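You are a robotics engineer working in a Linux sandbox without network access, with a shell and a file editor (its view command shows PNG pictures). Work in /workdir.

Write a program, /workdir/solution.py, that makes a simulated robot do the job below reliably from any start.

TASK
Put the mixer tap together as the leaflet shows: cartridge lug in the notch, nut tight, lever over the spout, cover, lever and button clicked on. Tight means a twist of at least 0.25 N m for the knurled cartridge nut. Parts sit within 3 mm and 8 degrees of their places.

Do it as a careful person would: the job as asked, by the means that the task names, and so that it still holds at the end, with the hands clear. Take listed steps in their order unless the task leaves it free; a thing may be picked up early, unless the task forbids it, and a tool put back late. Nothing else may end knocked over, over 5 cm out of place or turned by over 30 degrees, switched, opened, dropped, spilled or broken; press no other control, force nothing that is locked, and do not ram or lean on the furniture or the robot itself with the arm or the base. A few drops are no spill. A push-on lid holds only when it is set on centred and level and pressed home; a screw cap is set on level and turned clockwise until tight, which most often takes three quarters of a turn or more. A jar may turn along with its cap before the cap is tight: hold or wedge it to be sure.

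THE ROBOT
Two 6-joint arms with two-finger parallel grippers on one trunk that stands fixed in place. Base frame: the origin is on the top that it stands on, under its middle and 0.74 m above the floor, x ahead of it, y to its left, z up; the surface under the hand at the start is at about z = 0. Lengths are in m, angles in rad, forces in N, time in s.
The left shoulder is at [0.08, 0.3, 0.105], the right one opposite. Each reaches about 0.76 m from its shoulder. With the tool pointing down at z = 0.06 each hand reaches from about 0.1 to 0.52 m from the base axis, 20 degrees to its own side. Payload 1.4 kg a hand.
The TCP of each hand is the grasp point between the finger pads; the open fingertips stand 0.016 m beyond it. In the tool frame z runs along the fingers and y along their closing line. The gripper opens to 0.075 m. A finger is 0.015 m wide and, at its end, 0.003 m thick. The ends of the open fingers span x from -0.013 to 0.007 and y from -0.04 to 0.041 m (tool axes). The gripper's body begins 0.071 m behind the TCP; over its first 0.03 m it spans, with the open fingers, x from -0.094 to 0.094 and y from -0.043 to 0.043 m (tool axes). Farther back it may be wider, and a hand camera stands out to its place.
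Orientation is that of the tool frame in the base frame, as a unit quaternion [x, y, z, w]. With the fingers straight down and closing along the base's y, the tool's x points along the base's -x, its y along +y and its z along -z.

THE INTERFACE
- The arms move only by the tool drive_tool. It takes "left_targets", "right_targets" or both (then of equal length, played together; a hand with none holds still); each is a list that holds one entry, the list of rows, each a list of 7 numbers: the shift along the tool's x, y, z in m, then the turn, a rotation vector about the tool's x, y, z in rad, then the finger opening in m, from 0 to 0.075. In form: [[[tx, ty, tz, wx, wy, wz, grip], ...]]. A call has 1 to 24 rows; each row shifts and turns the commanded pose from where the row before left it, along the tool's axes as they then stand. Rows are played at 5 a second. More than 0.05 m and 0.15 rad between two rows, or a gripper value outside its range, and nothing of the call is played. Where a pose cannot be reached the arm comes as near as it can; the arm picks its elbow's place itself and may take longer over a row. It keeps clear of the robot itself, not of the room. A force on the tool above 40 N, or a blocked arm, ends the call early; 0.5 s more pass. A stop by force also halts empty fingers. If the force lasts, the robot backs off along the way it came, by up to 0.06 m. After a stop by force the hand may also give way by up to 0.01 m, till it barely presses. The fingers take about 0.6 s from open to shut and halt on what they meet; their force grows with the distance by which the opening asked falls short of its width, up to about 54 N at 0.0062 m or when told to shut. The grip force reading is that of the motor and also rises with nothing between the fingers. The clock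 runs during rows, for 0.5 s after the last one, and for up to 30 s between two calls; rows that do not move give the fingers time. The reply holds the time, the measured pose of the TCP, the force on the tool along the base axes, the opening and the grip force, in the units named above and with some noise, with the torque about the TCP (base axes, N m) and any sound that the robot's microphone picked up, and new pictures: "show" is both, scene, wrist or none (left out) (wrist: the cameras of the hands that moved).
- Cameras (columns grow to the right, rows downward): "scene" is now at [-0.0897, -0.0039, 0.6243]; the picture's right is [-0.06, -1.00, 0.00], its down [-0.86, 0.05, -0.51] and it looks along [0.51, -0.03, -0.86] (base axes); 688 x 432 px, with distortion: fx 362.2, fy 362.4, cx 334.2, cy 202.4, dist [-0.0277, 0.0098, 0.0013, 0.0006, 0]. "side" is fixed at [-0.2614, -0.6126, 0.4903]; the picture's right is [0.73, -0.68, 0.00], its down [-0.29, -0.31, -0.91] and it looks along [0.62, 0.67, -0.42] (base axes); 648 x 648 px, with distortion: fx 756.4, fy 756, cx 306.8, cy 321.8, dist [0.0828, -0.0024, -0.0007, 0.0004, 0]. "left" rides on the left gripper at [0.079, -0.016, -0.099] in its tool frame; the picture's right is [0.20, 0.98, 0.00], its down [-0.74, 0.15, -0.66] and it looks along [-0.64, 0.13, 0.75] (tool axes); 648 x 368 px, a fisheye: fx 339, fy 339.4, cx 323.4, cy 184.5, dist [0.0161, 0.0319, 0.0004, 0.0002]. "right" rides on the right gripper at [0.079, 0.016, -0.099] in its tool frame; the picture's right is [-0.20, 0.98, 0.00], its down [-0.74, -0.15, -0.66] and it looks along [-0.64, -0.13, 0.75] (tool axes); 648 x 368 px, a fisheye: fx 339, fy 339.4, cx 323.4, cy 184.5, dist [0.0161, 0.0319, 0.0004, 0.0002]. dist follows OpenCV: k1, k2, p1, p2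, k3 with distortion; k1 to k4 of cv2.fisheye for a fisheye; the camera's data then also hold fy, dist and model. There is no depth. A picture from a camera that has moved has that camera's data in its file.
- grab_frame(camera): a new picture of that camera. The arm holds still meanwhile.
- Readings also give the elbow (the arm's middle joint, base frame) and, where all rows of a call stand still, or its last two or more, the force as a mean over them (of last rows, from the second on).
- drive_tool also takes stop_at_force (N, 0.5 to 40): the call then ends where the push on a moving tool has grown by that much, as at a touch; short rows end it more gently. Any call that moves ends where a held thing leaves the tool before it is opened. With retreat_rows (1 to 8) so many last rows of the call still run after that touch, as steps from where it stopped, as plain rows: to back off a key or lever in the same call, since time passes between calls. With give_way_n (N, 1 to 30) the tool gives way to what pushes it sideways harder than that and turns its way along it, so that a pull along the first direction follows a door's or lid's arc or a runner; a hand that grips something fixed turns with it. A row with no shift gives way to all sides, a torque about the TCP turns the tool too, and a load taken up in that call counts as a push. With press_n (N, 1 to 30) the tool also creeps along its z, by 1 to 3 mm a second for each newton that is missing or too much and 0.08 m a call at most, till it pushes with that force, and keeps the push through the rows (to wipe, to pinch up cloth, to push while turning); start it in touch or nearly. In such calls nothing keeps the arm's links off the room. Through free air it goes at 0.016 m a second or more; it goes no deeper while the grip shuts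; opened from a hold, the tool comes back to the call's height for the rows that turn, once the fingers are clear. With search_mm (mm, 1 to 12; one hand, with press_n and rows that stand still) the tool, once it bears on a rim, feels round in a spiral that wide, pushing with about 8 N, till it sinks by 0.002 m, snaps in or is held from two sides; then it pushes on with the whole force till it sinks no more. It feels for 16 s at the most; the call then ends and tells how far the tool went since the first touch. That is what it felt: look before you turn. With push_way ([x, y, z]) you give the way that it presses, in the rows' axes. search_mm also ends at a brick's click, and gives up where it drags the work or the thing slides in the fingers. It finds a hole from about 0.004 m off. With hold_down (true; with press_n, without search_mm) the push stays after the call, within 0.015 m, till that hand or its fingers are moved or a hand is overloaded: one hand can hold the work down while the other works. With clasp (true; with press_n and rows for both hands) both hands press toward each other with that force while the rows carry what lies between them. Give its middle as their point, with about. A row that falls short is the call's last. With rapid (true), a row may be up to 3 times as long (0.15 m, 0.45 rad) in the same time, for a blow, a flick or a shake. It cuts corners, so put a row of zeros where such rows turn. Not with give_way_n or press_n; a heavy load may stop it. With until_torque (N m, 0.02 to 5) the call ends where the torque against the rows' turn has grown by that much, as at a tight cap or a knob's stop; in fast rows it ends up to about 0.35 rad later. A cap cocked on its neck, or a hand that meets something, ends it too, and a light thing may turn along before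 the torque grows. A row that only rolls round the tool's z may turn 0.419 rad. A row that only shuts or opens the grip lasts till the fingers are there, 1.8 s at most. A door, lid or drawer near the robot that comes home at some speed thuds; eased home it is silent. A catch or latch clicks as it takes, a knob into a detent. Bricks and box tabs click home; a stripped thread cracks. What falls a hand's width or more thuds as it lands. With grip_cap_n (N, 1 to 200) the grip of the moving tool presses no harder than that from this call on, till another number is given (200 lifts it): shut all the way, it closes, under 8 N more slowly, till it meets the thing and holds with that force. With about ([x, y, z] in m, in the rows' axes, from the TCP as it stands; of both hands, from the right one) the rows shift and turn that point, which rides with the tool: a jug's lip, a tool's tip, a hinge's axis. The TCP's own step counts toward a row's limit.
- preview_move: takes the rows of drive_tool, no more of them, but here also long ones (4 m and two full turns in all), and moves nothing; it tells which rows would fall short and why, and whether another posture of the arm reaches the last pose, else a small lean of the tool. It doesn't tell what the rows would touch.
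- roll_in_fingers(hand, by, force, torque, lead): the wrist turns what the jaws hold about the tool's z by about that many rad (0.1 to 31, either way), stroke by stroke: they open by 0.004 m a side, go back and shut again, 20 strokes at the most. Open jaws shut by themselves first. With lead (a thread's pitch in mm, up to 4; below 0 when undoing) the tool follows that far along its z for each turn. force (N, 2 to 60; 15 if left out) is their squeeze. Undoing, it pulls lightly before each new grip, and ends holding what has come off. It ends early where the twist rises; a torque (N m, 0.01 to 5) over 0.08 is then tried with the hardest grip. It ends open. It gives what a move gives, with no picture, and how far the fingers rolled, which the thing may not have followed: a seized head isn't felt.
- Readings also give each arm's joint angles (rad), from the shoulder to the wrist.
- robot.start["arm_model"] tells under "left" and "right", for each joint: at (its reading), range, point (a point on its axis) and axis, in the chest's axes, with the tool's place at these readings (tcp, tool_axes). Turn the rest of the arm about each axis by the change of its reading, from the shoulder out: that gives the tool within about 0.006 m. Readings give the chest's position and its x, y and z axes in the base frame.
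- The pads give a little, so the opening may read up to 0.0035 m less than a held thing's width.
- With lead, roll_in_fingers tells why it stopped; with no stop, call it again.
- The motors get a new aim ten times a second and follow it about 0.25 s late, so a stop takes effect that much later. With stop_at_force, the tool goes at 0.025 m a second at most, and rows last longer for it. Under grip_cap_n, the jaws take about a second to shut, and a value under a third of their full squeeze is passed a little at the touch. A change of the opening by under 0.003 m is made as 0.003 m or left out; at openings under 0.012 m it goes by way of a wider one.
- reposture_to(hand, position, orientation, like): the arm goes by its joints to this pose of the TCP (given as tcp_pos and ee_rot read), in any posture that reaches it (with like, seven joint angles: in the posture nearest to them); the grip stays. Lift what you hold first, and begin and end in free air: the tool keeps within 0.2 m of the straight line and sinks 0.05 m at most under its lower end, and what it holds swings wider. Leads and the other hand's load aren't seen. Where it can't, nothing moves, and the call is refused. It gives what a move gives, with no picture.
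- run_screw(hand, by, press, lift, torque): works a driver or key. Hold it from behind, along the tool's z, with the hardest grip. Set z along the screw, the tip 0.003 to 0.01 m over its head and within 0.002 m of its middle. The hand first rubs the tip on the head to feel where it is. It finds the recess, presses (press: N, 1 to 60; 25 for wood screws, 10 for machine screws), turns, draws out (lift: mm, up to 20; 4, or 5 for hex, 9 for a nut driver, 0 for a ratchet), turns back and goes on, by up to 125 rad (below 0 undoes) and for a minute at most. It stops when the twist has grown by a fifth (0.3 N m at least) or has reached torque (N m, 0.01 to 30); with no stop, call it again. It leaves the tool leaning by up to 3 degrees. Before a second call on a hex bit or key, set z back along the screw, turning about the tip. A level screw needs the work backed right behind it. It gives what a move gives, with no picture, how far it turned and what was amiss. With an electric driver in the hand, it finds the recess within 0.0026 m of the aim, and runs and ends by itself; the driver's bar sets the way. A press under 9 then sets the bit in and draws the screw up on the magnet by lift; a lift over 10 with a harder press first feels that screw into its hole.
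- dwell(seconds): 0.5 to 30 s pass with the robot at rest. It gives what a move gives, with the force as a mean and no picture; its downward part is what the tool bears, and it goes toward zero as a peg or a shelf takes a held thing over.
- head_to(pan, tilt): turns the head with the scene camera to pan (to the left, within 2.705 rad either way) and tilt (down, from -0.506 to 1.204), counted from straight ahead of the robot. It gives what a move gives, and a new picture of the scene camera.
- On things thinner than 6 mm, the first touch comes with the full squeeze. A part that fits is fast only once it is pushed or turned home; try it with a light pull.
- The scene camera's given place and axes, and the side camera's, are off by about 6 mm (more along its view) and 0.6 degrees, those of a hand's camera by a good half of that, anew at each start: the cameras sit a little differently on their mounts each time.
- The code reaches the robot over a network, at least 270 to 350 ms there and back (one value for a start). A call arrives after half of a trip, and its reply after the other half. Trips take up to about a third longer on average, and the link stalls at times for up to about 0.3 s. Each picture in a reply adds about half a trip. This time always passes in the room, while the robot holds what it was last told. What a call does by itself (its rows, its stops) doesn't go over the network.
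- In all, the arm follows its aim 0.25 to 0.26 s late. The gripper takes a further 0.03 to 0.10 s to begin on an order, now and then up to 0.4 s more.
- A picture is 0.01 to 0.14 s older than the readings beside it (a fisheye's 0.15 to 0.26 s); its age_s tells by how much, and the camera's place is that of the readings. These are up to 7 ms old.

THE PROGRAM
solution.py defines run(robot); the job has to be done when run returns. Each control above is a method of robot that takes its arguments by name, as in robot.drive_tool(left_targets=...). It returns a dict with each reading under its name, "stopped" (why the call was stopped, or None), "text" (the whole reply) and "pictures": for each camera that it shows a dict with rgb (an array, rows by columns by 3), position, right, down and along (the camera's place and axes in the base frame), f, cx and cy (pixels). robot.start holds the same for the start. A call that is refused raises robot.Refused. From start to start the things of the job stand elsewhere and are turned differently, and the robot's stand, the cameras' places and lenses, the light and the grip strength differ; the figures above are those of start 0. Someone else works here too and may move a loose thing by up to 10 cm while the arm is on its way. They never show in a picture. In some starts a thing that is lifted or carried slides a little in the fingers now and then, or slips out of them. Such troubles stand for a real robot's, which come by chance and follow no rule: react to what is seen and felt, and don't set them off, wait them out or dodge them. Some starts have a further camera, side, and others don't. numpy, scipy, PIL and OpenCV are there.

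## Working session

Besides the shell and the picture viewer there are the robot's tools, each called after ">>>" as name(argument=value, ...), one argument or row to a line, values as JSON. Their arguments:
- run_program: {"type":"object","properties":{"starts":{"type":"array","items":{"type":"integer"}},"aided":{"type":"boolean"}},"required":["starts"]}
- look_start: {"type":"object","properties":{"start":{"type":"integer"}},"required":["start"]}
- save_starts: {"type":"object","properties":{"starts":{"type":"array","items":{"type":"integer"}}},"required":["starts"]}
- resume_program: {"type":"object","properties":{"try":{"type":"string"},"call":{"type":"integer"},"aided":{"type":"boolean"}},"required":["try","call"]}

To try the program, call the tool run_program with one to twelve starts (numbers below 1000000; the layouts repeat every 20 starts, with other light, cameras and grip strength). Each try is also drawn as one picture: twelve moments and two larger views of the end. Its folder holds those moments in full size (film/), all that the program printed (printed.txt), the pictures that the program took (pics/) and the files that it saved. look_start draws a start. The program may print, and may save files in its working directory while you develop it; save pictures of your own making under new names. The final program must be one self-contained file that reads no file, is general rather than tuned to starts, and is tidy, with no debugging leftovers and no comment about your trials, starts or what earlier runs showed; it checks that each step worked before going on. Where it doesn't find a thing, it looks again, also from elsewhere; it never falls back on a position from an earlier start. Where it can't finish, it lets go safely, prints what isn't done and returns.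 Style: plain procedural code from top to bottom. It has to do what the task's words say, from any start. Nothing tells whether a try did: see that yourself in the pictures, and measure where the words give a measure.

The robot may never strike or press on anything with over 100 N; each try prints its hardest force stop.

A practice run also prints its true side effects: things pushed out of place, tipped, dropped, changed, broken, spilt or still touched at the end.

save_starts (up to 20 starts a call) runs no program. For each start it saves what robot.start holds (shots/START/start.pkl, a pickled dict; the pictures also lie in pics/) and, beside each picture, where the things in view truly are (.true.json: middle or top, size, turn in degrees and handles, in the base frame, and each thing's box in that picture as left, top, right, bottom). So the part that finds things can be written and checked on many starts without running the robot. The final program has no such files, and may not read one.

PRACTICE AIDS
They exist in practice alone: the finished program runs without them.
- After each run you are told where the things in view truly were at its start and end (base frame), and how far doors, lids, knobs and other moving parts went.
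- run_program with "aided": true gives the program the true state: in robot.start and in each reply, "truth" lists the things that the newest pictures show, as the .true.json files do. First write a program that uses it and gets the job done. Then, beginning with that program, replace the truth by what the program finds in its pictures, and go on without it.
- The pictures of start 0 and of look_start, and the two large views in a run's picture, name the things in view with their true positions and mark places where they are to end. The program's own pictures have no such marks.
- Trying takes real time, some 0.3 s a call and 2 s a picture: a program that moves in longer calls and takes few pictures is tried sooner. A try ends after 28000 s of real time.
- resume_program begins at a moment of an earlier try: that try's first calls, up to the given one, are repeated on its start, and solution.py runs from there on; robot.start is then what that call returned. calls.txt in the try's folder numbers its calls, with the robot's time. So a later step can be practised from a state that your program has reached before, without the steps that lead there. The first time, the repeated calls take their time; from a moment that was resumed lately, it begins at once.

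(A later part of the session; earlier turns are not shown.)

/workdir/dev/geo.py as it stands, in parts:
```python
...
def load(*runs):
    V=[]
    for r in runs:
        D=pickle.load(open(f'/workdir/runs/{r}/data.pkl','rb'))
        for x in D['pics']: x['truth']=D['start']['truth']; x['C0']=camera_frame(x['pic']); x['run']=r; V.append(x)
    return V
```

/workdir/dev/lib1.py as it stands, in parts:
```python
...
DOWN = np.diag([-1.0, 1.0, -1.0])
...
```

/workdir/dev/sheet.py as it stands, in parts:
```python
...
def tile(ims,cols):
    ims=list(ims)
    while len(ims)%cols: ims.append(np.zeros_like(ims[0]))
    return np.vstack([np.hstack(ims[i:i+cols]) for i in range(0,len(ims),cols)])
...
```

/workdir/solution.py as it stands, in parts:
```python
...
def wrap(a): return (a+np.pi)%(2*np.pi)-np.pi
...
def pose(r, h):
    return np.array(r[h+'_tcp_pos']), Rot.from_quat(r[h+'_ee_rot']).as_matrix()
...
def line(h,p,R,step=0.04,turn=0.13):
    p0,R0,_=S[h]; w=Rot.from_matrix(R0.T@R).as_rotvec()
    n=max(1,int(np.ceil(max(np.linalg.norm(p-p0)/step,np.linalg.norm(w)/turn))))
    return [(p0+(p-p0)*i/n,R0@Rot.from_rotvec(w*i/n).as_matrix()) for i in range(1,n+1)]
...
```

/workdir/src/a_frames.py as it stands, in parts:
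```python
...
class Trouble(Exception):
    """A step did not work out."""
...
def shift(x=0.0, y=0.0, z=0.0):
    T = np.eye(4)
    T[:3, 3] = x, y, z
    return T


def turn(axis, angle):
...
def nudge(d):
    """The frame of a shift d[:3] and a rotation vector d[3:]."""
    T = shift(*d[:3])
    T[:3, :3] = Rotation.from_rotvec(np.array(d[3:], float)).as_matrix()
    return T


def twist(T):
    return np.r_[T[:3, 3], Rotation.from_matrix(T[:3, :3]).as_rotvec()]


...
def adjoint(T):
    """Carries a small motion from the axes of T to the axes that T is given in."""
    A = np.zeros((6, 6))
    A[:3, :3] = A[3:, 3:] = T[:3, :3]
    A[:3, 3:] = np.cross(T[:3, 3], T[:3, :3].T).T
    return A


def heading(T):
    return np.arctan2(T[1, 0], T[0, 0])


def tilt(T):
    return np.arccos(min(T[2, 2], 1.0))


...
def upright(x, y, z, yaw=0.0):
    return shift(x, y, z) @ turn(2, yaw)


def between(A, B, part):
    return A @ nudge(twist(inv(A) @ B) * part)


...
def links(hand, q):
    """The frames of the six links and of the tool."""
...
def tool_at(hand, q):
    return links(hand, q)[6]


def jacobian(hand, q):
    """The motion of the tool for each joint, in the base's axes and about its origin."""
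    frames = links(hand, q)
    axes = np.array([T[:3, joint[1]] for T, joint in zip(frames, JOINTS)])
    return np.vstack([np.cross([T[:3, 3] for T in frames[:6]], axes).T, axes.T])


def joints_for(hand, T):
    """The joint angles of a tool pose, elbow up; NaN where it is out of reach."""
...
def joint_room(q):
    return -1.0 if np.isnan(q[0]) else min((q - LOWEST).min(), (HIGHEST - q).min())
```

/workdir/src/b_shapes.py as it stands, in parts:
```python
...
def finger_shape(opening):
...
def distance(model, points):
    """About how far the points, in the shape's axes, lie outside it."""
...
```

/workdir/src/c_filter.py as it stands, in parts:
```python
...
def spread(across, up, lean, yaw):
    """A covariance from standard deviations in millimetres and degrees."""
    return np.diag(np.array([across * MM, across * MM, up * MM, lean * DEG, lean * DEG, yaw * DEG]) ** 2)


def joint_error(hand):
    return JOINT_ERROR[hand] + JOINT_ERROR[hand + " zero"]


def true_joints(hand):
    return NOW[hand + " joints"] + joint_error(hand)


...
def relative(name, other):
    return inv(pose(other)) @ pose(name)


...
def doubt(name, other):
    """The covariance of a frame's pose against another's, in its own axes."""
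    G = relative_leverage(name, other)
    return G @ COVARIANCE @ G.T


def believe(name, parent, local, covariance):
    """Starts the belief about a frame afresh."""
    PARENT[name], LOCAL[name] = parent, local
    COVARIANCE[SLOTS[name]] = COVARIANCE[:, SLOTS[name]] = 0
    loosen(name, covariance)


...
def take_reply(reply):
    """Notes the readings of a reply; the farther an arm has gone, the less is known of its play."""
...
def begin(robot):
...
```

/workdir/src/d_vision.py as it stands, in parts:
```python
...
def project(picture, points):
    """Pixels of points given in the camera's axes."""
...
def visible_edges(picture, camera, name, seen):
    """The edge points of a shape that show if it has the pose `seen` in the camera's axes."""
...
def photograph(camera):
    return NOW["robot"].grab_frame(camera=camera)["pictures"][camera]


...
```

View /workdir/pics/m.png

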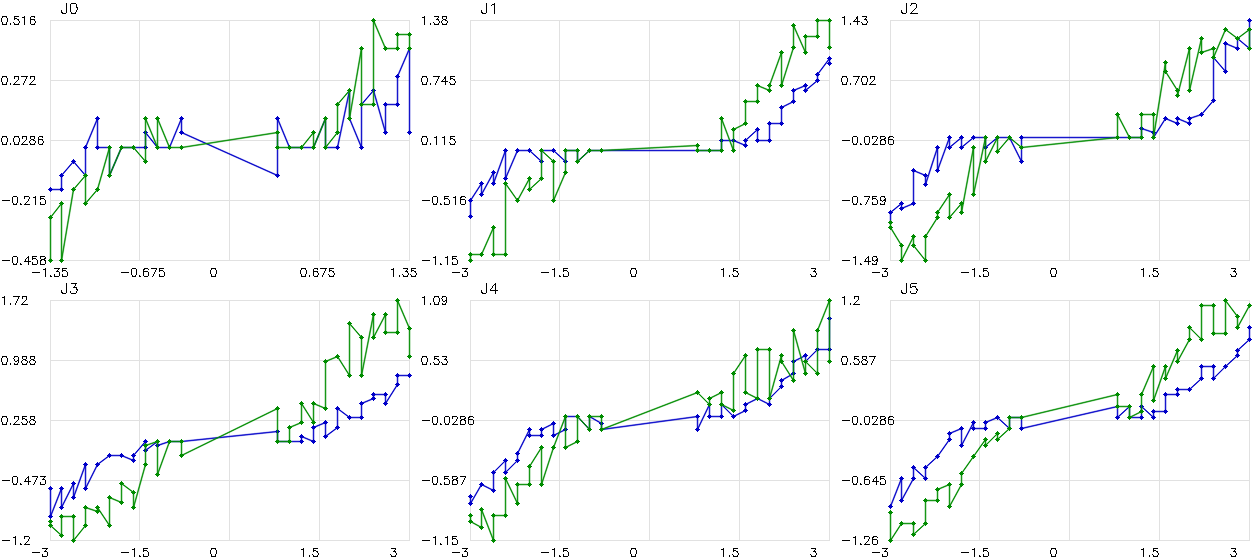

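```bash
cd /workdir/src && cat > e_motion.py <<'EOF'
# ---------------------------------------------------------------- keeping clear

LINK_BALLS = np.array([[0, 0, 0, -70, 60], [0, 0, 0, 0, 62]] + [[1, 0, 0, z, 46] for z in (60, 110, 160, 210, 264)]
                      + [[2, 20, 0, 45, 48]] + [[2, x, 0, 60, 36] for x in (75, 120, 165, 205)]
                      + [[3, 0, 0, 0, 42], [3, 0, 0, -70, 42], [3, 45, 0, -70, 36], [5, 0, 0, -45, 38],
                         [6, 79, 0, -99, 26]])  # link, place, radius
ARM_BALLS = len(LINK_BALLS)
BODY_BALLS = np.array([[x, y, -90, 26] for x in (-70, -40, -5) for y in (-22, 22)] + [[40, 0, -108, 20]])
FINGER_BALLS = np.array([[1, 1, 11, 5], [-3, 2, 0, 8], [-14, 3, -12, 10], [-2, 3, -16, 10], [-6, 8, -38, 14],
                         [-34, 6, -38, 16], [-6, 11, -60, 16], [-44, 10, -60, 18]])
POLE = np.array([[0.03 - 0.2 * z, 0, z, 0.065 if z < 0.1 else 0.04] for z in np.arange(0.02, 0.62, 0.05)])


def held_by(hand):
    return next((name for name in PARTS if PARENT.get(name) == hand), None)


def load_balls(name):
    """Balls that fill a part, in its own axes."""
    balls = [[0, 0, z, outer] for _, _, outer, z0, z1 in SHAPES[name]["tubes"]
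             for z in np.linspace(min(z0 + outer / 2, z1), max(z1 - outer / 2, z0), 2)]
    return np.array(balls + [[x * MM, 0, 19 * MM, 11 * MM] for x in (35, 55, 76) if name == "lever"])


def arm_balls(hand, q, opening, load=None):
    frames = links(hand, q)
    balls = [np.r_[put(frames[link], np.array(rest[:3]) * MM), rest[3] * MM] for link, *rest in LINK_BALLS.tolist()]
    fingers = FINGER_BALLS * MM + [0, opening / 2, 0, 0]
    own = np.vstack([BODY_BALLS * MM, fingers, fingers * [1, -1, 1, 1]])
    if load:
        carried = load_balls(load[0])
        own = np.vstack([own, np.c_[put(load[1], carried[:, :3]), carried[:, 3]]])
    return np.vstack([balls, np.c_[put(frames[6], own[:, :3]), own[:, 3]]])


def load_of(hand):
    name = held_by(hand)
    return name and (name, LOCAL[name])


def gap(some, others):
    return (np.linalg.norm(some[:, None, :3] - others[:, :3], axis=2) - some[:, 3:] - others[:, 3]).min()


def surroundings(hand, skip=(), alone=False):
    """What an arm has to keep clear of: the things that no hand holds, the camera's pole and the other arm."""
    things = [(SHAPES[name], inv(pose(name))) for name in ("tap", "rod stand", *PARTS)
              if name in LOCAL and name not in skip and PARENT[name] not in HANDS]
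    other = HANDS[hand == "left"]
    balls = arm_balls(other, true_joints(other), NOW[other + " opening"], load_of(other))
    return things, np.vstack([POLE, balls[:2] if alone else balls])


def clearance(hand, q, opening, around, load=None, floor=TRAY_FLOOR):
    """The least room between an arm and everything else. The leaflet leans back behind the trays."""
    if joint_room(q) < 0:
        return -1.0
    balls = arm_balls(hand, q, opening, load)
    moving, radius = balls[2:, :3], balls[2:, 3]
    room = min((moving[:, 2] - radius).min() - floor, gap(balls[2:], around[1]), gap(balls[14:], balls[:6]))
    if "left tray" in LOCAL:
        middle = (LOCAL["left tray"][:3, 3] + LOCAL["right tray"][:3, 3]) / 2
        before = (middle[0] + 0.147 + 0.7 * moving[:, 2] - moving[:, 0]) / np.hypot(1, 0.7)
        beside = np.maximum(np.abs(moving[:, 1] - middle[1]) - 0.215, moving[:, 2] - 0.27)
        room = min(room, (np.maximum(before, beside) - radius).min())
    for model, T in around[0]:
        room = min(room, (distance(model, put(T, moving)) - radius).min())
    return room


def route(hand, goal, room=0.025):
    """Joint waypoints to a goal. Near either end the room may be as small as it is there."""
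    start, around = true_joints(hand), surroundings(hand)
    opening = max(NOW[hand + " opening"], NOW[hand + " grip"])

    def free(q):
        return clearance(hand, q, opening, around, load_of(hand))

    ends = [(q, free(q) - 0.002) for q in (start, goal)]

    def open_way(a, b):
        way = np.linspace(a, b, int(np.abs(a - b).max() / 0.05) + 2)
        return all(free(q) > min(room, *(there + 0.04 * np.abs(q - end).max() for end, there in ends))
                   for q in RANDOM.permutation(way))

    if open_way(start, goal):
        return [goal]
    for size in (0.15, 0.3, 0.5, 0.8):
        lift = [0, -size / 2, -size / 2, 0, 0, 0]
        ways = [[between_joints + lift + RANDOM.normal(0, size / 2, 6) for between_joints in middles]
                for middles in ([(start + goal) / 2], [start], [goal], [start, goal]) for _ in range(30)]
        for way in sorted(ways, key=lambda w: np.linalg.norm(np.diff([start, *w, goal], axis=0), axis=1).sum()):
            if all(map(open_way, [start] + way, way + [goal])):
                return way + [goal]
    raise Trouble(f"the {hand} arm finds no free way")


# ---------------------------------------------------------------- moving
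# The joints stick: they trail their aim by DRAG, and a short kick of the aim beyond BREAKAWAY makes them creep.

DRAG = np.array([0.35, 0.8, 0.8, 0.8, 0.8, 0.9]) * DEG
SAG = np.array([0, 0.25, 0.1, 0, 0, 0]) * DEG
BREAKAWAY = {hand: np.tile(np.array([0.9, 1.75, 1.85, 1.7, 1.8, 1.7]) * DEG, (2, 1)) for hand in HANDS}


def play(hand, aims, grip=None, **options):
    """Leads the arm's aim through these joint readings, at least one row for each."""
    robot, rows = NOW["robot"], []
    NOW[hand + " grip"] = grip = float(NOW[hand + " grip"] if grip is None else grip)
    for q in aims:
        goal = tool_at(hand, np.clip(q, LOWEST, HIGHEST))
        while goal is not NOW[hand + " aim"]:
            d = twist(inv(NOW[hand + " aim"]) @ goal)
            size = max(np.linalg.norm(d[:3]) / 0.048, np.linalg.norm(d[3:]) / 0.145, 1)
            rows.append([*(d / size).tolist(), grip])
            NOW[hand + " aim"] = goal if size == 1 else NOW[hand + " aim"] @ nudge(d / size)
    for first in range(0, len(rows), 24):
        reply = robot.drive_tool(**{hand + "_targets": [rows[first:first + 24]]}, **options)
        take_reply(reply)
        if reply["stopped"] or "out of reach" in reply["text"]:
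            restate_aim(hand)
            raise Trouble(f"the {hand} arm was stopped ({reply['stopped'] or 'out of reach'})")
    return reply


def restate_aim(hand):
    """After a stop the arm's aim is not known, so it is set anew to where the arm is."""
    NOW[hand + " aim"] = T = tool_at(hand, np.clip(NOW[hand + " joints"] - SAG, LOWEST + 0.02, HIGHEST - 0.02))
    try:
        take_reply(NOW["robot"].reposture_to(hand=hand, position=T[:3, 3].tolist(), like=NOW["reply"][hand + "_joint angles"],
                                             orientation=Rotation.from_matrix(T[:3, :3]).as_quat().tolist()))
    except NOW["robot"].Refused:
        pass


def rest(hand):
    """The aim at which the joints stay where they are."""
    return NOW[hand + " joints"] - SAG


def set_grip(hand, opening, **options):
    return play(hand, [joints_for(hand, NOW[hand + " aim"])] * 2, opening, **options)


def follow(hand, path, grip=None, **options):
    """Moves through true joint angles, with the aim so far ahead as the joints drag."""
    path = np.array([true_joints(hand), *path])
    if np.isnan(path).any():
        raise Trouble(f"the {hand} arm cannot reach there")
    lead = DRAG * np.clip(np.diff(path, axis=0) / (0.15 * DEG), -1, 1)
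    aims = path[1:] - joint_error(hand) - SAG
    return play(hand, [*(aims + lead), aims[-1] + lead[-1], aims[-1]], grip, **options)


def travel(hand, goal, grip=None, room=0.025):
    """Goes to true joint angles by a free way."""
    path, a = [], true_joints(hand)
    for b in route(hand, goal, room):
        for count in range(1, 80):
            way = np.linspace(a, b, count + 1)
            steps = np.array([twist(inv(tool_at(hand, p)) @ tool_at(hand, q)) for p, q in zip(way, way[1:])])
            if np.linalg.norm(steps[:, :3], axis=1).max() < 0.036 and np.linalg.norm(steps[:, 3:], axis=1).max() < 0.11:
                break
        path, a = path + list(way[1:]), b
    if len(path) > 1:
        path.insert(-1, 0.3 * path[-2] + 0.7 * path[-1])
    return follow(hand, path, grip)


def glide(hand, goal, step=0.008, grip=None, **options):
    """Moves the tool along a straight line."""
    start = pose(hand)
    d = twist(inv(start) @ goal)
    count = int(max(np.linalg.norm(d[:3]) / step, np.linalg.norm(d[3:]) / 0.06)) + 1
    return follow(hand, [joints_for(hand, between(start, goal, (i + 1) / count)) for i in range(count)], grip, **options)


def kick(hand, wanted):
    """Makes the joints creep by these small angles, and learns how hard each has to be kicked."""
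    before, way = NOW[hand + " joints"], np.sign(wanted) * (np.abs(wanted) > 0.04 * DEG)
    wanted = np.clip(wanted, -0.9 * DEG, 0.9 * DEG)
    entry = (way > 0).astype(int), np.arange(6)
    play(hand, [rest(hand) + way * BREAKAWAY[hand][entry] + np.abs(way) * wanted / 0.65, rest(hand) + wanted])
    short = way * (wanted - NOW[hand + " joints"] + before)
    BREAKAWAY[hand][entry] = np.clip(BREAKAWAY[hand][entry] + np.clip(0.5 * short, -0.15 * DEG, 0.08 * DEG),
                                     1.5 * DRAG, 3.2 * DRAG)


def settle(hand, goal, point=np.eye(4), within=0.5 * MM, rounds=8):
    """Creeps until a frame that rides on the tool has the goal pose, minding its place more than its turn."""
    for _ in range(rounds):
        here = pose(hand) @ point
        scale = np.array([1, 1, 0.7, 0.05, 0.05, 0.05])
        miss = twist(inv(here) @ goal) * scale
        if np.linalg.norm(miss) < within:
            return True
        J = scale[:, None] * (adjoint(inv(here)) @ jacobian(hand, true_joints(hand)))
        cost = np.diag([0.02, 0.02, 0.02, 0.008, 0.008, 0.004]) * min(1, 1.5 * MM / np.linalg.norm(miss))
        kick(hand, np.linalg.solve(J.T @ J + cost ** 2, J.T @ miss))
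    return False


EOF
cat > dbg.py <<'EOF'
# ================================================================ DEV ONLY
import pickle, time, os
np.set_printoptions(precision=2, suppress=True, linewidth=220)
TRUE_NAME={'tap':'tap body','seal':'seal plate','cartridge':'tap cartridge','rod':'waste rod','nut':'knurled cartridge nut','cover':'dome cover','lever':'tap lever','button':'lever button','left tray':'green cartridge tray','right tray':'green lever tray'}
DBG=dict(calls=0,truth={},log=[],pics=0,t0=time.time(),draw=True)
def true_pose(name,truth=None):
    t=(truth or DBG['truth'])[TRUE_NAME[name]]; yaw=np.radians(t['yaw']-90); c=np.array(t['centre']); c[2]=t['foot_top_z'][0]
    return upright(*c,yaw)@shift({'tap':-0.0243,'lever':-0.0325,'cartridge':0.0015}.get(name,0))
class Spy:
    def __init__(s,robot): s.r=robot; s.start=robot.start; s.Refused=robot.Refused; s.note(robot.start)
    def note(s,r):
        DBG['fresh']=[t['name'] for t in r.get('truth') or []]
        for t in r.get('truth') or []: DBG['truth'][t['name']]=t
    def __getattr__(s,n):
        def f(**k):
            r=getattr(s.r,n)(**k); DBG['calls']+=1; s.note(r)
            extra=[l for l in r['text'].split('\n') if l.strip() and not l.startswith(('left_','right_','chest','head','time_s')) and 'joints allow' not in l]
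            if extra and n!='grab_frame': print('   !',DBG['calls'],n,' | '.join(extra)[:260])
            DBG['log'].append(dict(n=n,call=DBG['calls'],k=k,r={a:b for a,b in r.items() if a!='pictures'},aim={h:NOW.get(h+' aim') for h in HANDS}))
            return r
        return f
def state(): return dict(NOW={k:v for k,v in NOW.items() if k not in('robot','reply')},COVARIANCE=COVARIANCE.copy(),PARENT=dict(PARENT),LOCAL=dict(LOCAL),JOINT_ERROR={k:v.copy() for k,v in JOINT_ERROR.items()},BREAKAWAY={k:v.copy() for k,v in BREAKAWAY.items()},calls=DBG['calls'],truth=dict(DBG['truth']),reply={k:v for k,v in NOW['reply'].items() if k!='pictures'})
def checkpoint(tag):
    pickle.dump(state(),open(f'cp_{tag}.pkl','wb')); pickle.dump(DBG['log'],open('log.pkl','wb'))
    print(f"== {tag}: call {DBG['calls']} sim {NOW['reply']['time_s']:.0f}s real {time.time()-DBG['t0']:.0f}s cpu {time.process_time():.0f}s pics {DBG['pics']}")
def restore(s,robot=None):
    if isinstance(s,str): s=pickle.load(open(s,'rb'))
    NOW.update(s['NOW']); NOW['robot']=robot; NOW['reply']=s['reply']; COVARIANCE[:]=s['COVARIANCE']
    for k in ('PARENT','LOCAL','JOINT_ERROR','BREAKAWAY'): globals()[k].clear(); globals()[k].update({a:(b.copy() if hasattr(b,'copy') else b) for a,b in s[k].items()})
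    DBG['calls']=s['calls']; DBG['truth']={**s['truth'],**DBG['truth']}
    for h in HANDS: SHAPES[h+' fingers']=finger_shape(NOW[h+' opening'])
def drawing(picture,camera,names,scale=1.5):
    im=cv2.resize(picture['rgb'][:,:,::-1],None,fx=scale,fy=scale,interpolation=cv2.INTER_CUBIC)
    for n in names:
        if n not in LOCAL: continue
        seen=relative(n,camera+' camera'); rows=visible_edges(picture,camera+' camera',n,seen)
        for u in project(picture,put(seen,rows[:,:3])): cv2.circle(im,tuple((((u+0.5)*scale-0.5)*16).astype(int).tolist()),14,(255,0,255),-1,cv2.LINE_AA,4)
    return im[::-1,::-1].copy() if camera in HANDS else im
def mmdeg(d): return np.r_[d[:3]/MM,d[3:]/DEG]
def sds(C): return mmdeg(np.sqrt(np.abs(np.diag(C))))
def err(name):
    if name not in TRUE_NAME or TRUE_NAME[name] not in DBG.get('fresh',()): return ''
    T=true_pose(name); P=pose(name)
    return f"err {((P-T)[:3,3]/MM).round(1)} yaw {wrap(heading(P)-heading(T))/DEG:.0f} tilt {tilt(P)/DEG:.1f}/{DBG['truth'][TRUE_NAME[name]]['tilt']}"
_look=look
def look(camera,*names,picture=None):
    picture=picture or photograph(camera); before=state(); out=_look(camera,*names,picture=picture); k=DBG['pics']; DBG['pics']+=1
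    os.makedirs('dbg',exist_ok=True)
    pickle.dump(dict(state=before,camera=camera,names=names,picture={a:b for a,b in picture.items() if isinstance(a,str)}),open(f'dbg/{k:03d}.pkl','wb'))
    if DBG['draw']: cv2.imwrite(f'dbg/{k:03d}.jpg',drawing(picture,camera,names))
    if DBG.get('verbose',1): print(f'  pic {k} c{DBG["calls"]} {camera}:',' | '.join(f'{n} {s:.2f} {err(n) if n in PARTS and s else ""}' for n,s in out.items()))
    return out
def from_truth(robot):
    for n in TRUE_NAME:
        T=true_pose(n)
        if 'tray' in n: T=upright(*T[:2,3],0)
        believe(n,None,T,spread(1,0.2,0.1,1) if n not in PARTS else spread(1,0.3,0.2,2))
    believe('rod stand',None,LOCAL['rod'].copy(),spread(1,0.3,0.2,2))
EOF
cat > /workdir/build.sh <<'EOF'
#!/bin/bash
# build.sh exp.py -> solution.py with the dev layer
cd /workdir/src; cat [a-z]_*.py dbg.py "$@" > /workdir/solution.py
EOF
chmod +x /workdir/build.sh
cat > /workdir/dev/env.py <<'EOF'
import glob,sys
sys.path.insert(0,'/workdir/dev')
exec(''.join(open(f).read() for f in sorted(glob.glob('/workdir/src/[a-z]_*.py')))+open('/workdir/src/dbg.py').read())
from sheet import tile
class Fake:
    Refused=Exception
    def __init__(s,n):
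        import json
        s.start=pickle.load(open(f'/workdir/shots/{n}/start.pkl','rb'))
        s.start['truth']=[t for c in('left','right','side','scene') for t in json.load(open(f'/workdir/shots/{n}/pics/000_{c}.true.json'))['things']]
def fresh(n):
    NOW.clear(); COVARIANCE[:]=0; PARENT.clear(); LOCAL.clear(); DBG['truth']={}
    for k in JOINT_ERROR: JOINT_ERROR[k][:]=0
    r=Spy(Fake(n)); begin(r); return r
EOF
cd /workdir/dev; cat > t.py <<'EOF'
exec(open('/workdir/dev/env.py').read())
os.chdir('/tmp')
ims=[]
for n in (0,3):
    r=fresh(n); from_truth(r); t=time.time()
    print(twist(inv(pose('left'))@shift(*r.start['left_tcp_pos']))[:3]*1000, joints_for('left',pose('left'))-NOW['left joints'])
    P=r.start['pictures']
    look('scene','left tray','right tray','tap',*PARTS,picture=P['scene'])
    for h in HANDS: look(h,h+' fingers',h+' tray',*PARTS,picture=P[h])
    print(time.time()-t, JOINT_ERROR['left zero']/DEG, sds(doubt('left',None)))
    ims+=[drawing(P['scene'],'scene',['left tray','right tray','tap',*PARTS])[:552,:972],drawing(P['left'],'left',['left fingers','left tray',*PARTS])]
cv2.imwrite('/workdir/pics/m.png',tile(ims,2))
t=time.time()
for i in range(100): c=clearance('left',true_joints('left'),0.075,surroundings('left'))
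print(c,(time.time()-t)/100)
EOF
python3 t.py
```

```text
[ 0.06 -0.11 -0.2 ] [ 0.  0.  0.  0. -0. -0.]
  pic 0 c0 scene: left tray 0.84  | right tray 0.84  | tap 0.75  | seal 0.76 err [-0.1 -0.1 -0. ] yaw -0 tilt 0.0/0 | cartridge 0.72 err [ 0.1 -0.1  0. ] yaw -0 tilt 0.0/0 | nut 0.84 err [ 0.1 -0.2 -0. ] yaw -0 tilt 0.0/0 | cover 0.79 err [ 0.1  0.2 -0. ] yaw 0 tilt 0.0/0 | lever 0.78 err [0.4 0.1 0. ] yaw 0 tilt 0.0/0 | button 0.72 err [-0.2  0.5 -0. ] yaw 0 tilt 0.0/0 | rod 0.78 err [ 0.1  0.  -0. ] yaw -0 tilt 0.0/0
  pic 1 c0 left: left fingers 0.81  | left tray 0.80  | seal 0.00  | cartridge 0.00  | nut 0.73 err [ 0.4 -0.1 -0. ] yaw -0 tilt 0.0/0 | cover 0.00  | lever 0.00  | button 0.00  | rod 0.00 
  pic 2 c0 right: right fingers 0.82  | right tray 0.81  | seal 0.00  | cartridge 0.00  | nut 0.00  | cover 0.78 err [-0.2 -0.1 -0.1] yaw -0 tilt 0.0/0 | lever 0.00  | button 0.00  | rod 0.73 err [-0.1  0.3  0. ] yaw 0 tilt 0.1/0
0.5474333763122559 [-0.42 -0.25  0.3   0.07 -0.46 -0.16] [1.43 1.37 1.62 0.69 0.53 0.54]
[ 0.07  0.03 -0.05] [-0. -0.  0. -0.  0.  0.]
  pic 3 c0 scene: left tray 0.83  | right tray 0.86  | tap 0.72  | seal 0.77 err [ 0.3 -0.2 -0. ] yaw -0 tilt 0.0/0 | cartridge 0.69 err [-0.  -0.5 -0. ] yaw 0 tilt 0.0/0 | nut 0.84 err [-0.1  0.1 -0. ] yaw -0 tilt 0.0/0 | cover 0.78 err [ 0.1  0.1 -0. ] yaw 0 tilt 0.0/0 | lever 0.79 err [ 0.6 -0.2  0. ] yaw 0 tilt 0.0/0 | button 0.75 err [-0.5 -0.  -0. ] yaw 0 tilt 0.0/0 | rod 0.78 err [ 0.   0.1 -0. ] yaw -0 tilt 0.0/0
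  pic 4 c0 left: left fingers 0.84  | left tray 0.69  | seal 0.00  | cartridge 0.00  | nut 0.00  | cover 0.00  | lever 0.00  | button 0.00  | rod 0.00 
  pic 5 c0 right: right fingers 0.82  | right tray 0.82  | seal 0.00  | cartridge 0.00  | nut 0.00  | cover 0.80 err [-0.2  0.3  0. ] yaw -0 tilt 0.0/0 | lever 0.00  | button 0.00  | rod 0.73 err [ 0. -0.  0.] yaw -0 tilt 0.1/0
0.4961283206939697 [ 1.76  0.04  0.05 -0.17 -1.73  3.33] [4.08 2.19 7.6  0.97 0.63 0.63]
0.05439385206777585 0.0008167004585266113
```

View /workdir/pics/m.png

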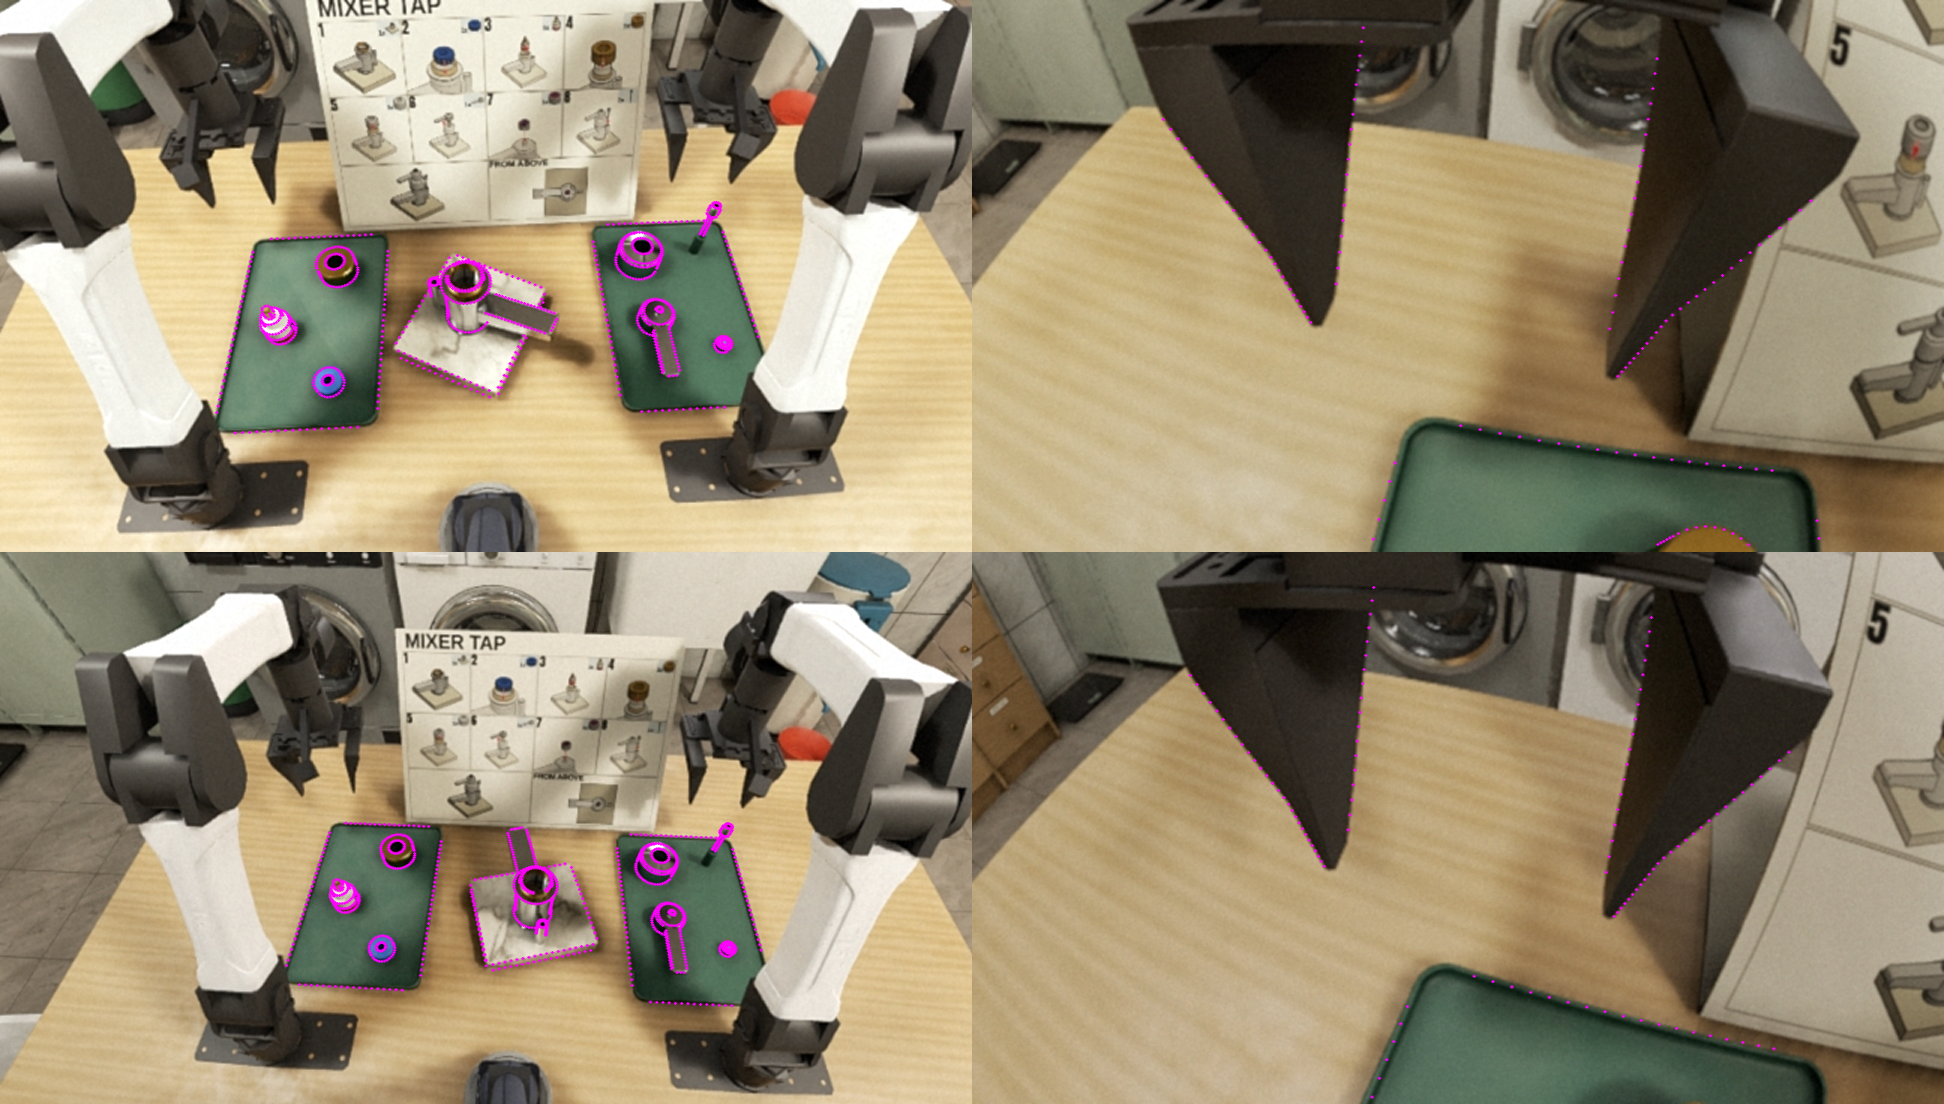

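```bash
cd /workdir/src && cat > x1.py <<'EOF'
def grip_frame(height, yaw, pitch):
    return shift(0,0,height+0.005*(np.sin(pitch)+np.cos(pitch)))@turn(2,yaw)@turn(1,-pitch)@DOWN@shift(-0.002,0,-0.010)
def run(robot):
    robot=Spy(robot); begin(robot); from_truth(robot); P=robot.start['pictures']
    look('scene','left tray','right tray','tap',*PARTS,picture=P['scene'])
    for h in HANDS: look(h,h+' fingers',picture=P[h])
    h='left'; out=[]
    spot=LOCAL['left tray'][:3,3]+[0.095,0.045,0]
    for pitch in (25,):
        T=shift(*spot)@grip_frame(0.005,-0.2,pitch*DEG)
        travel(h,joints_for(h,shift(0,0,0.09)@T)); look(h,'left fingers','left tray','nut','cartridge')
        glide(h,shift(0,0,0.03)@T); look(h,'left tray','nut','cartridge'); set_grip(h,0)
        for z in (0.012,0.006,0.003,0.0,-0.003):
            glide(h,shift(0,0,z)@T); a=twist(inv(shift(0,0,z)@T)@pose(h)); ok=settle(h,shift(0,0,z)@T,rounds=6 if z>0.001 else 2)
            print(z,'glide err',mmdeg(a),ok,mmdeg(twist(inv(shift(0,0,z)@T)@pose(h))),DBG['calls'],NOW['reply']['left_wrist_force'])
        K=np.array([80,80,80,25,25,25.]); tip=shift(0.005,0,0.015)
        q0=NOW[h+' joints'].copy()
        for F in [(0,0,-5),(0,0,-10),(0,0,-15),(0,0,-20),(0,0,-25),(0,5,-25),(0,-5,-25),(5,0,-25),(-5,0,-25),(0,8,-25),(0,-8,-25),(0,0,-28),(0,0,-15),(0,0,-5)]:
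            q=NOW[h+' joints']; p=(tool_at(h,q)@tip)[:3,3]; F=np.array(F,float); J=jacobian(h,q)
            aim=q0-SAG+J.T@np.r_[F,np.cross(p,F)]/K
            try: r=play(h,[aim]*3)
            except Trouble as e: print(e); break
            q=NOW[h+' joints']; f=np.array(r[h+'_wrist_force']); t=np.array(r[h+'_ft_torque']); tcp=tool_at(h,q)[:3,3]
            tau=-jacobian(h,q).T@np.r_[f,t+np.cross(tcp,f)]
            print(F,'f',f,'t',t,'tau',tau,'lag',(aim-q)/DEG,'tip',((pose(h)@tip)[:3,3]-spot)/MM)
            out.append((tau,aim-q))
        play(h,[q0]); glide(h,shift(0,0,0.04)@T)
    a=np.array(out)
    for j in range(6): print(j,np.polyfit(a[:,1,j],a[:,0,j],1),np.corrcoef(a[:,1,j],a[:,0,j])[0,1])
    checkpoint('end')
EOF
../build.sh x1.py
```

```text
(no output)
```

>>> run_program(
  starts=[0],
  aided=true,
)

```text
start 0: the program ran to its end; ended at 66 s after 45 calls; force stops 0; side effects: none; picture: runs/008_start0/film.png
truly, at the start (base frame, m): tap body middle [0.25, -0.007, 0.056], turned -28.0 degrees; seal plate middle [0.185, 0.185, 0.011], turned -90.0 degrees; tap cartridge middle [0.26, 0.253, 0.034], turned -180.0 degrees; waste rod middle [0.36, -0.305, 0.053], turned -90.0 degrees; knurled cartridge nut middle [0.35, 0.19, 0.017], turned -90.0 degrees; dome cover middle [0.345, -0.22, 0.024], turned -90.0 degrees; tap lever middle [0.217, -0.225, 0.021], turned -90.0 degrees; lever button middle [0.21, -0.305, 0.011], turned -90.0 degrees; green lever tray middle [0.27, -0.26, 0.02], turned -90.0 degrees; green cartridge tray middle [0.27, 0.22, 0.006], turned -90.0 degrees; mixer tap leaflet middle [0.517, -0.02, 0.133], turned -90.0 degrees
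truly, at the end (base frame, m): tap body middle [0.25, -0.007, 0.056], turned -28.0 degrees; seal plate middle [0.186, 0.185, 0.011], turned -90.0 degrees; tap cartridge middle [0.261, 0.253, 0.034], turned 180.0 degrees; waste rod middle [0.36, -0.305, 0.053], turned -90.0 degrees; knurled cartridge nut middle [0.351, 0.19, 0.017], turned -90.0 degrees; dome cover middle [0.345, -0.22, 0.024], turned -90.0 degrees; tap lever middle [0.217, -0.225, 0.021], turned -90.0 degrees; lever button middle [0.21, -0.305, 0.011], turned -90.0 degrees; green cartridge tray middle [0.271, 0.22, 0.006], turned -90.0 degrees; green lever tray middle [0.27, -0.26, 0.02], turned -90.0 degrees; mixer tap leaflet middle [0.517, -0.02, 0.133], turned -90.0 degrees
0.02] tau [-0.1   1.39  1.59  0.43 -0.06 -0.  ] lag [-0.09  0.82  0.89  0.83  0.02  0.  ] tip [-0.41  0.58  6.45]
[  0.   0. -10.] f [0.  1.4 9.7] t [ 0.    0.06 -0.04] tau [-0.39  2.7   2.75  0.57 -0.2   0.1 ] lag [ 0.08  1.8   1.91  1.63 -0.   -0.04] tip [-1.   -0.21  5.87]
[  0.   0. -15.] f [-0.2  1.1 14.5] t [0.01 0.11 0.01] tau [-0.34  4.01  4.05  0.8  -0.17  0.04] lag [ 0.09  2.76  2.88  2.48  0.02 -0.04] tip [-1.48 -0.26  5.15]
[  0.   0. -20.] f [-1.3  0.7 19.7] t [0.   0.1  0.02] tau [-0.19  5.41  5.22  0.91 -0.07  0.  ] lag [-0.06  3.75  3.86  3.28  0.12 -0.03] tip [-1.89  0.33  4.62]
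[  0.   0. -25.] f [-1.   0.5 23.2] t [-0.01  0.04  0.04] tau [-0.15  6.42  6.32  1.22 -0.05 -0.02] lag [ 0.1   4.5   4.27  4.38  0.06 -0.04] tip [-5.1   0.07  0.41]
[  0.   5. -25.] f [-2.5 -2.3 22.3] t [-0.02  0.09 -0.01] tau [ 0.79  6.02  5.58  0.83  0.46 -0.11] lag [ 0.86  4.27  4.46  4.56  1.86 -0.52] tip [-4.49  2.56 -0.1 ]
[  0.  -5. -25.] f [-0.9  2.9 22.2] t [0.03 0.08 0.01] tau [-0.85  6.12  5.95  1.09 -0.45  0.12] lag [-0.84  4.3   4.33  3.95 -1.8   0.42] tip [-3.37 -1.84  1.39]
[  5.   0. -25.] f [-3.3  0.6 21.1] t [0.   0.11 0.  ] tau [-0.06  5.64  4.94  0.55 -0.01 -0.  ] lag [ 0.03  4.42  3.24  1.63  0.36 -0.16] tip [-1.58  0.73  3.67]
[ -5.   0. -25.] f [-0.3 -0.4 23.9] t [0.   0.01 0.03] tau [ 0.1   6.66  6.78  1.46  0.09 -0.04] lag [-0.05  4.89  5.12  7.38 -0.1   0.07] tip [-7.48  0.14 -1.54]
[  0.   8. -25.] f [-2.2 -4.  22.6] t [-0.05  0.05  0.01] tau [ 1.27  6.19  5.9   1.04  0.77 -0.22] lag [ 1.21  4.54  4.19  5.09  3.37 -0.87] tip [-4.22  3.2   0.09]
[  0.  -8. -25.] f [-2.3  5.5 21.1] t [0.05 0.05 0.03] tau [-1.6   5.69  5.08  0.68 -0.86  0.21] lag [-1.54  4.51  3.93  4.31 -2.76  0.74] tip [-3.3  -2.32  1.27]
[  0.   0. -28.] f [-2.6  0.5 23.8] t [-0.01  0.05  0.03] tau [-0.09  6.43  5.91  0.89 -0.   -0.03] lag [-0.02  5.11  4.48  5.31  0.26 -0.06] tip [-5.6   0.41 -1.05]
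[  0.   0. -15.] f [-2.8  0.4 14.1] t [0.   0.05 0.  ] tau [-0.02  3.75  3.15  0.28  0.01 -0.  ] lag [-0.13  3.12  2.16  3.2   0.15 -0.05] tip [-1.17  0.49  4.79]
[ 0.  0. -5.] f [-1.9  0.   4.8] t [ 0.   -0.02  0.01] tau [ 0.06  1.25  0.8  -0.08  0.03 -0.02] lag [ 0.07  1.29  0.25  1.67 -0.01 -0.05] tip [-0.16 -0.26  6.44]
0 [56.88 -0.09] 0.9623992546536434
1 [76.04  0.09] 0.9829698192896317
2 [70.99  0.5 ] 0.9904429929468254
3 [9.71 0.16] 0.7680210872643339
4 [14.82 -0.06] 0.9740802076283346
5 [14.48  0.01] 0.9276027493641036
== end: call 45 sim 66s real 77s cpu 1s pics 5
```

```bash
cd /workdir; head -14 runs/008_start0/printed.txt | cut -c1-220; tail -3 runs/008_start0/calls.txt | cut -c1-200
```

```text
  pic 0 c0 scene: left tray 0.84  | right tray 0.84  | tap 0.75  | seal 0.76 err [-0.1 -0.1 -0. ] yaw -0 tilt 0.0/0 | cartridge 0.72 err [ 0.1 -0.1  0. ] yaw -0 tilt 0.0/0 | nut 0.84 err [ 0.1 -0.2 -0. ] yaw -0 tilt 0.0/
  pic 1 c0 left: left fingers 0.81 
  pic 2 c0 right: right fingers 0.82 
  pic 3 c2 left: left fingers 0.78  | left tray 0.83  | nut 0.78 err [ 0.2 -0.2  0. ] yaw -0 tilt 0.0/0 | cartridge 0.00 
  pic 4 c4 left: left tray 0.81  | nut 0.76 err [ 0.2 -0.1  0.1] yaw -0 tilt 0.1/0 | cartridge 0.00 
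0.012 glide err [-0.26  0.82 -2.04  0.1   0.14  0.24] False [-0.72 -0.27 -0.96 -0.15 -0.17  0.17] 12 [0.7, -1.1, -0.6]
0.006 glide err [-0.53  0.28 -2.02 -0.03 -0.12 -0.05] True [-0.23  0.07 -0.22  0.08 -0.03 -0.06] 17 [0.6, -0.6, -0.1]
0.003 glide err [ 0.03 -0.2  -1.75  0.11  0.   -0.04] True [ 0.17 -0.18 -0.11 -0.06  0.02  0.07] 23 [0.0, -0.2, -1.2]
0.0 glide err [-1.78 -0.47 -2.41  0.03 -0.2  -0.05] False [-0.7  -0.32 -0.76 -0.05 -0.23  0.09] 26 [-0.2, 0.0, 1.2]
-0.003 glide err [-2.07 -0.32 -3.28  0.01 -0.28  0.06] False [-1.98  0.06 -3.25  0.   -0.27  0.04] 29 [-0.8, 0.4, 5.2]
[ 0.  0. -5.] f [0.6 0.2 4.8] t [0.01 0.03 0.02] tau [-0.1   1.39  1.59  0.43 -0.06 -0.  ] lag [-0.09  0.82  0.89  0.83  0.02  0.  ] tip [-0.41  0.58  6.45]
[  0.   0. -10.] f [0.  1.4 9.7] t [ 0.    0.06 -0.04] tau [-0.39  2.7   2.75  0.57 -0.2   0.1 ] lag [ 0.08  1.8   1.91  1.63 -0.   -0.04] tip [-1.   -0.21  5.87]
[  0.   0. -15.] f [-0.2  1.1 14.5] t [0.01 0.11 0.01] tau [-0.34  4.01  4.05  0.8  -0.17  0.04] lag [ 0.09  2.76  2.88  2.48  0.02 -0.04] tip [-1.48 -0.26  5.15]
[  0.   0. -20.] f [-1.3  0.7 19.7] t [0.   0.1  0.02] tau [-0.19  5.41  5.22  0.91 -0.07  0.  ] lag [-0.06  3.75  3.86  3.28  0.12 -0.03] tip [-1.89  0.33  4.62]
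43 62.2 s drive_tool
44 63.2 s drive_tool
45 65.5 s drive_tool
```

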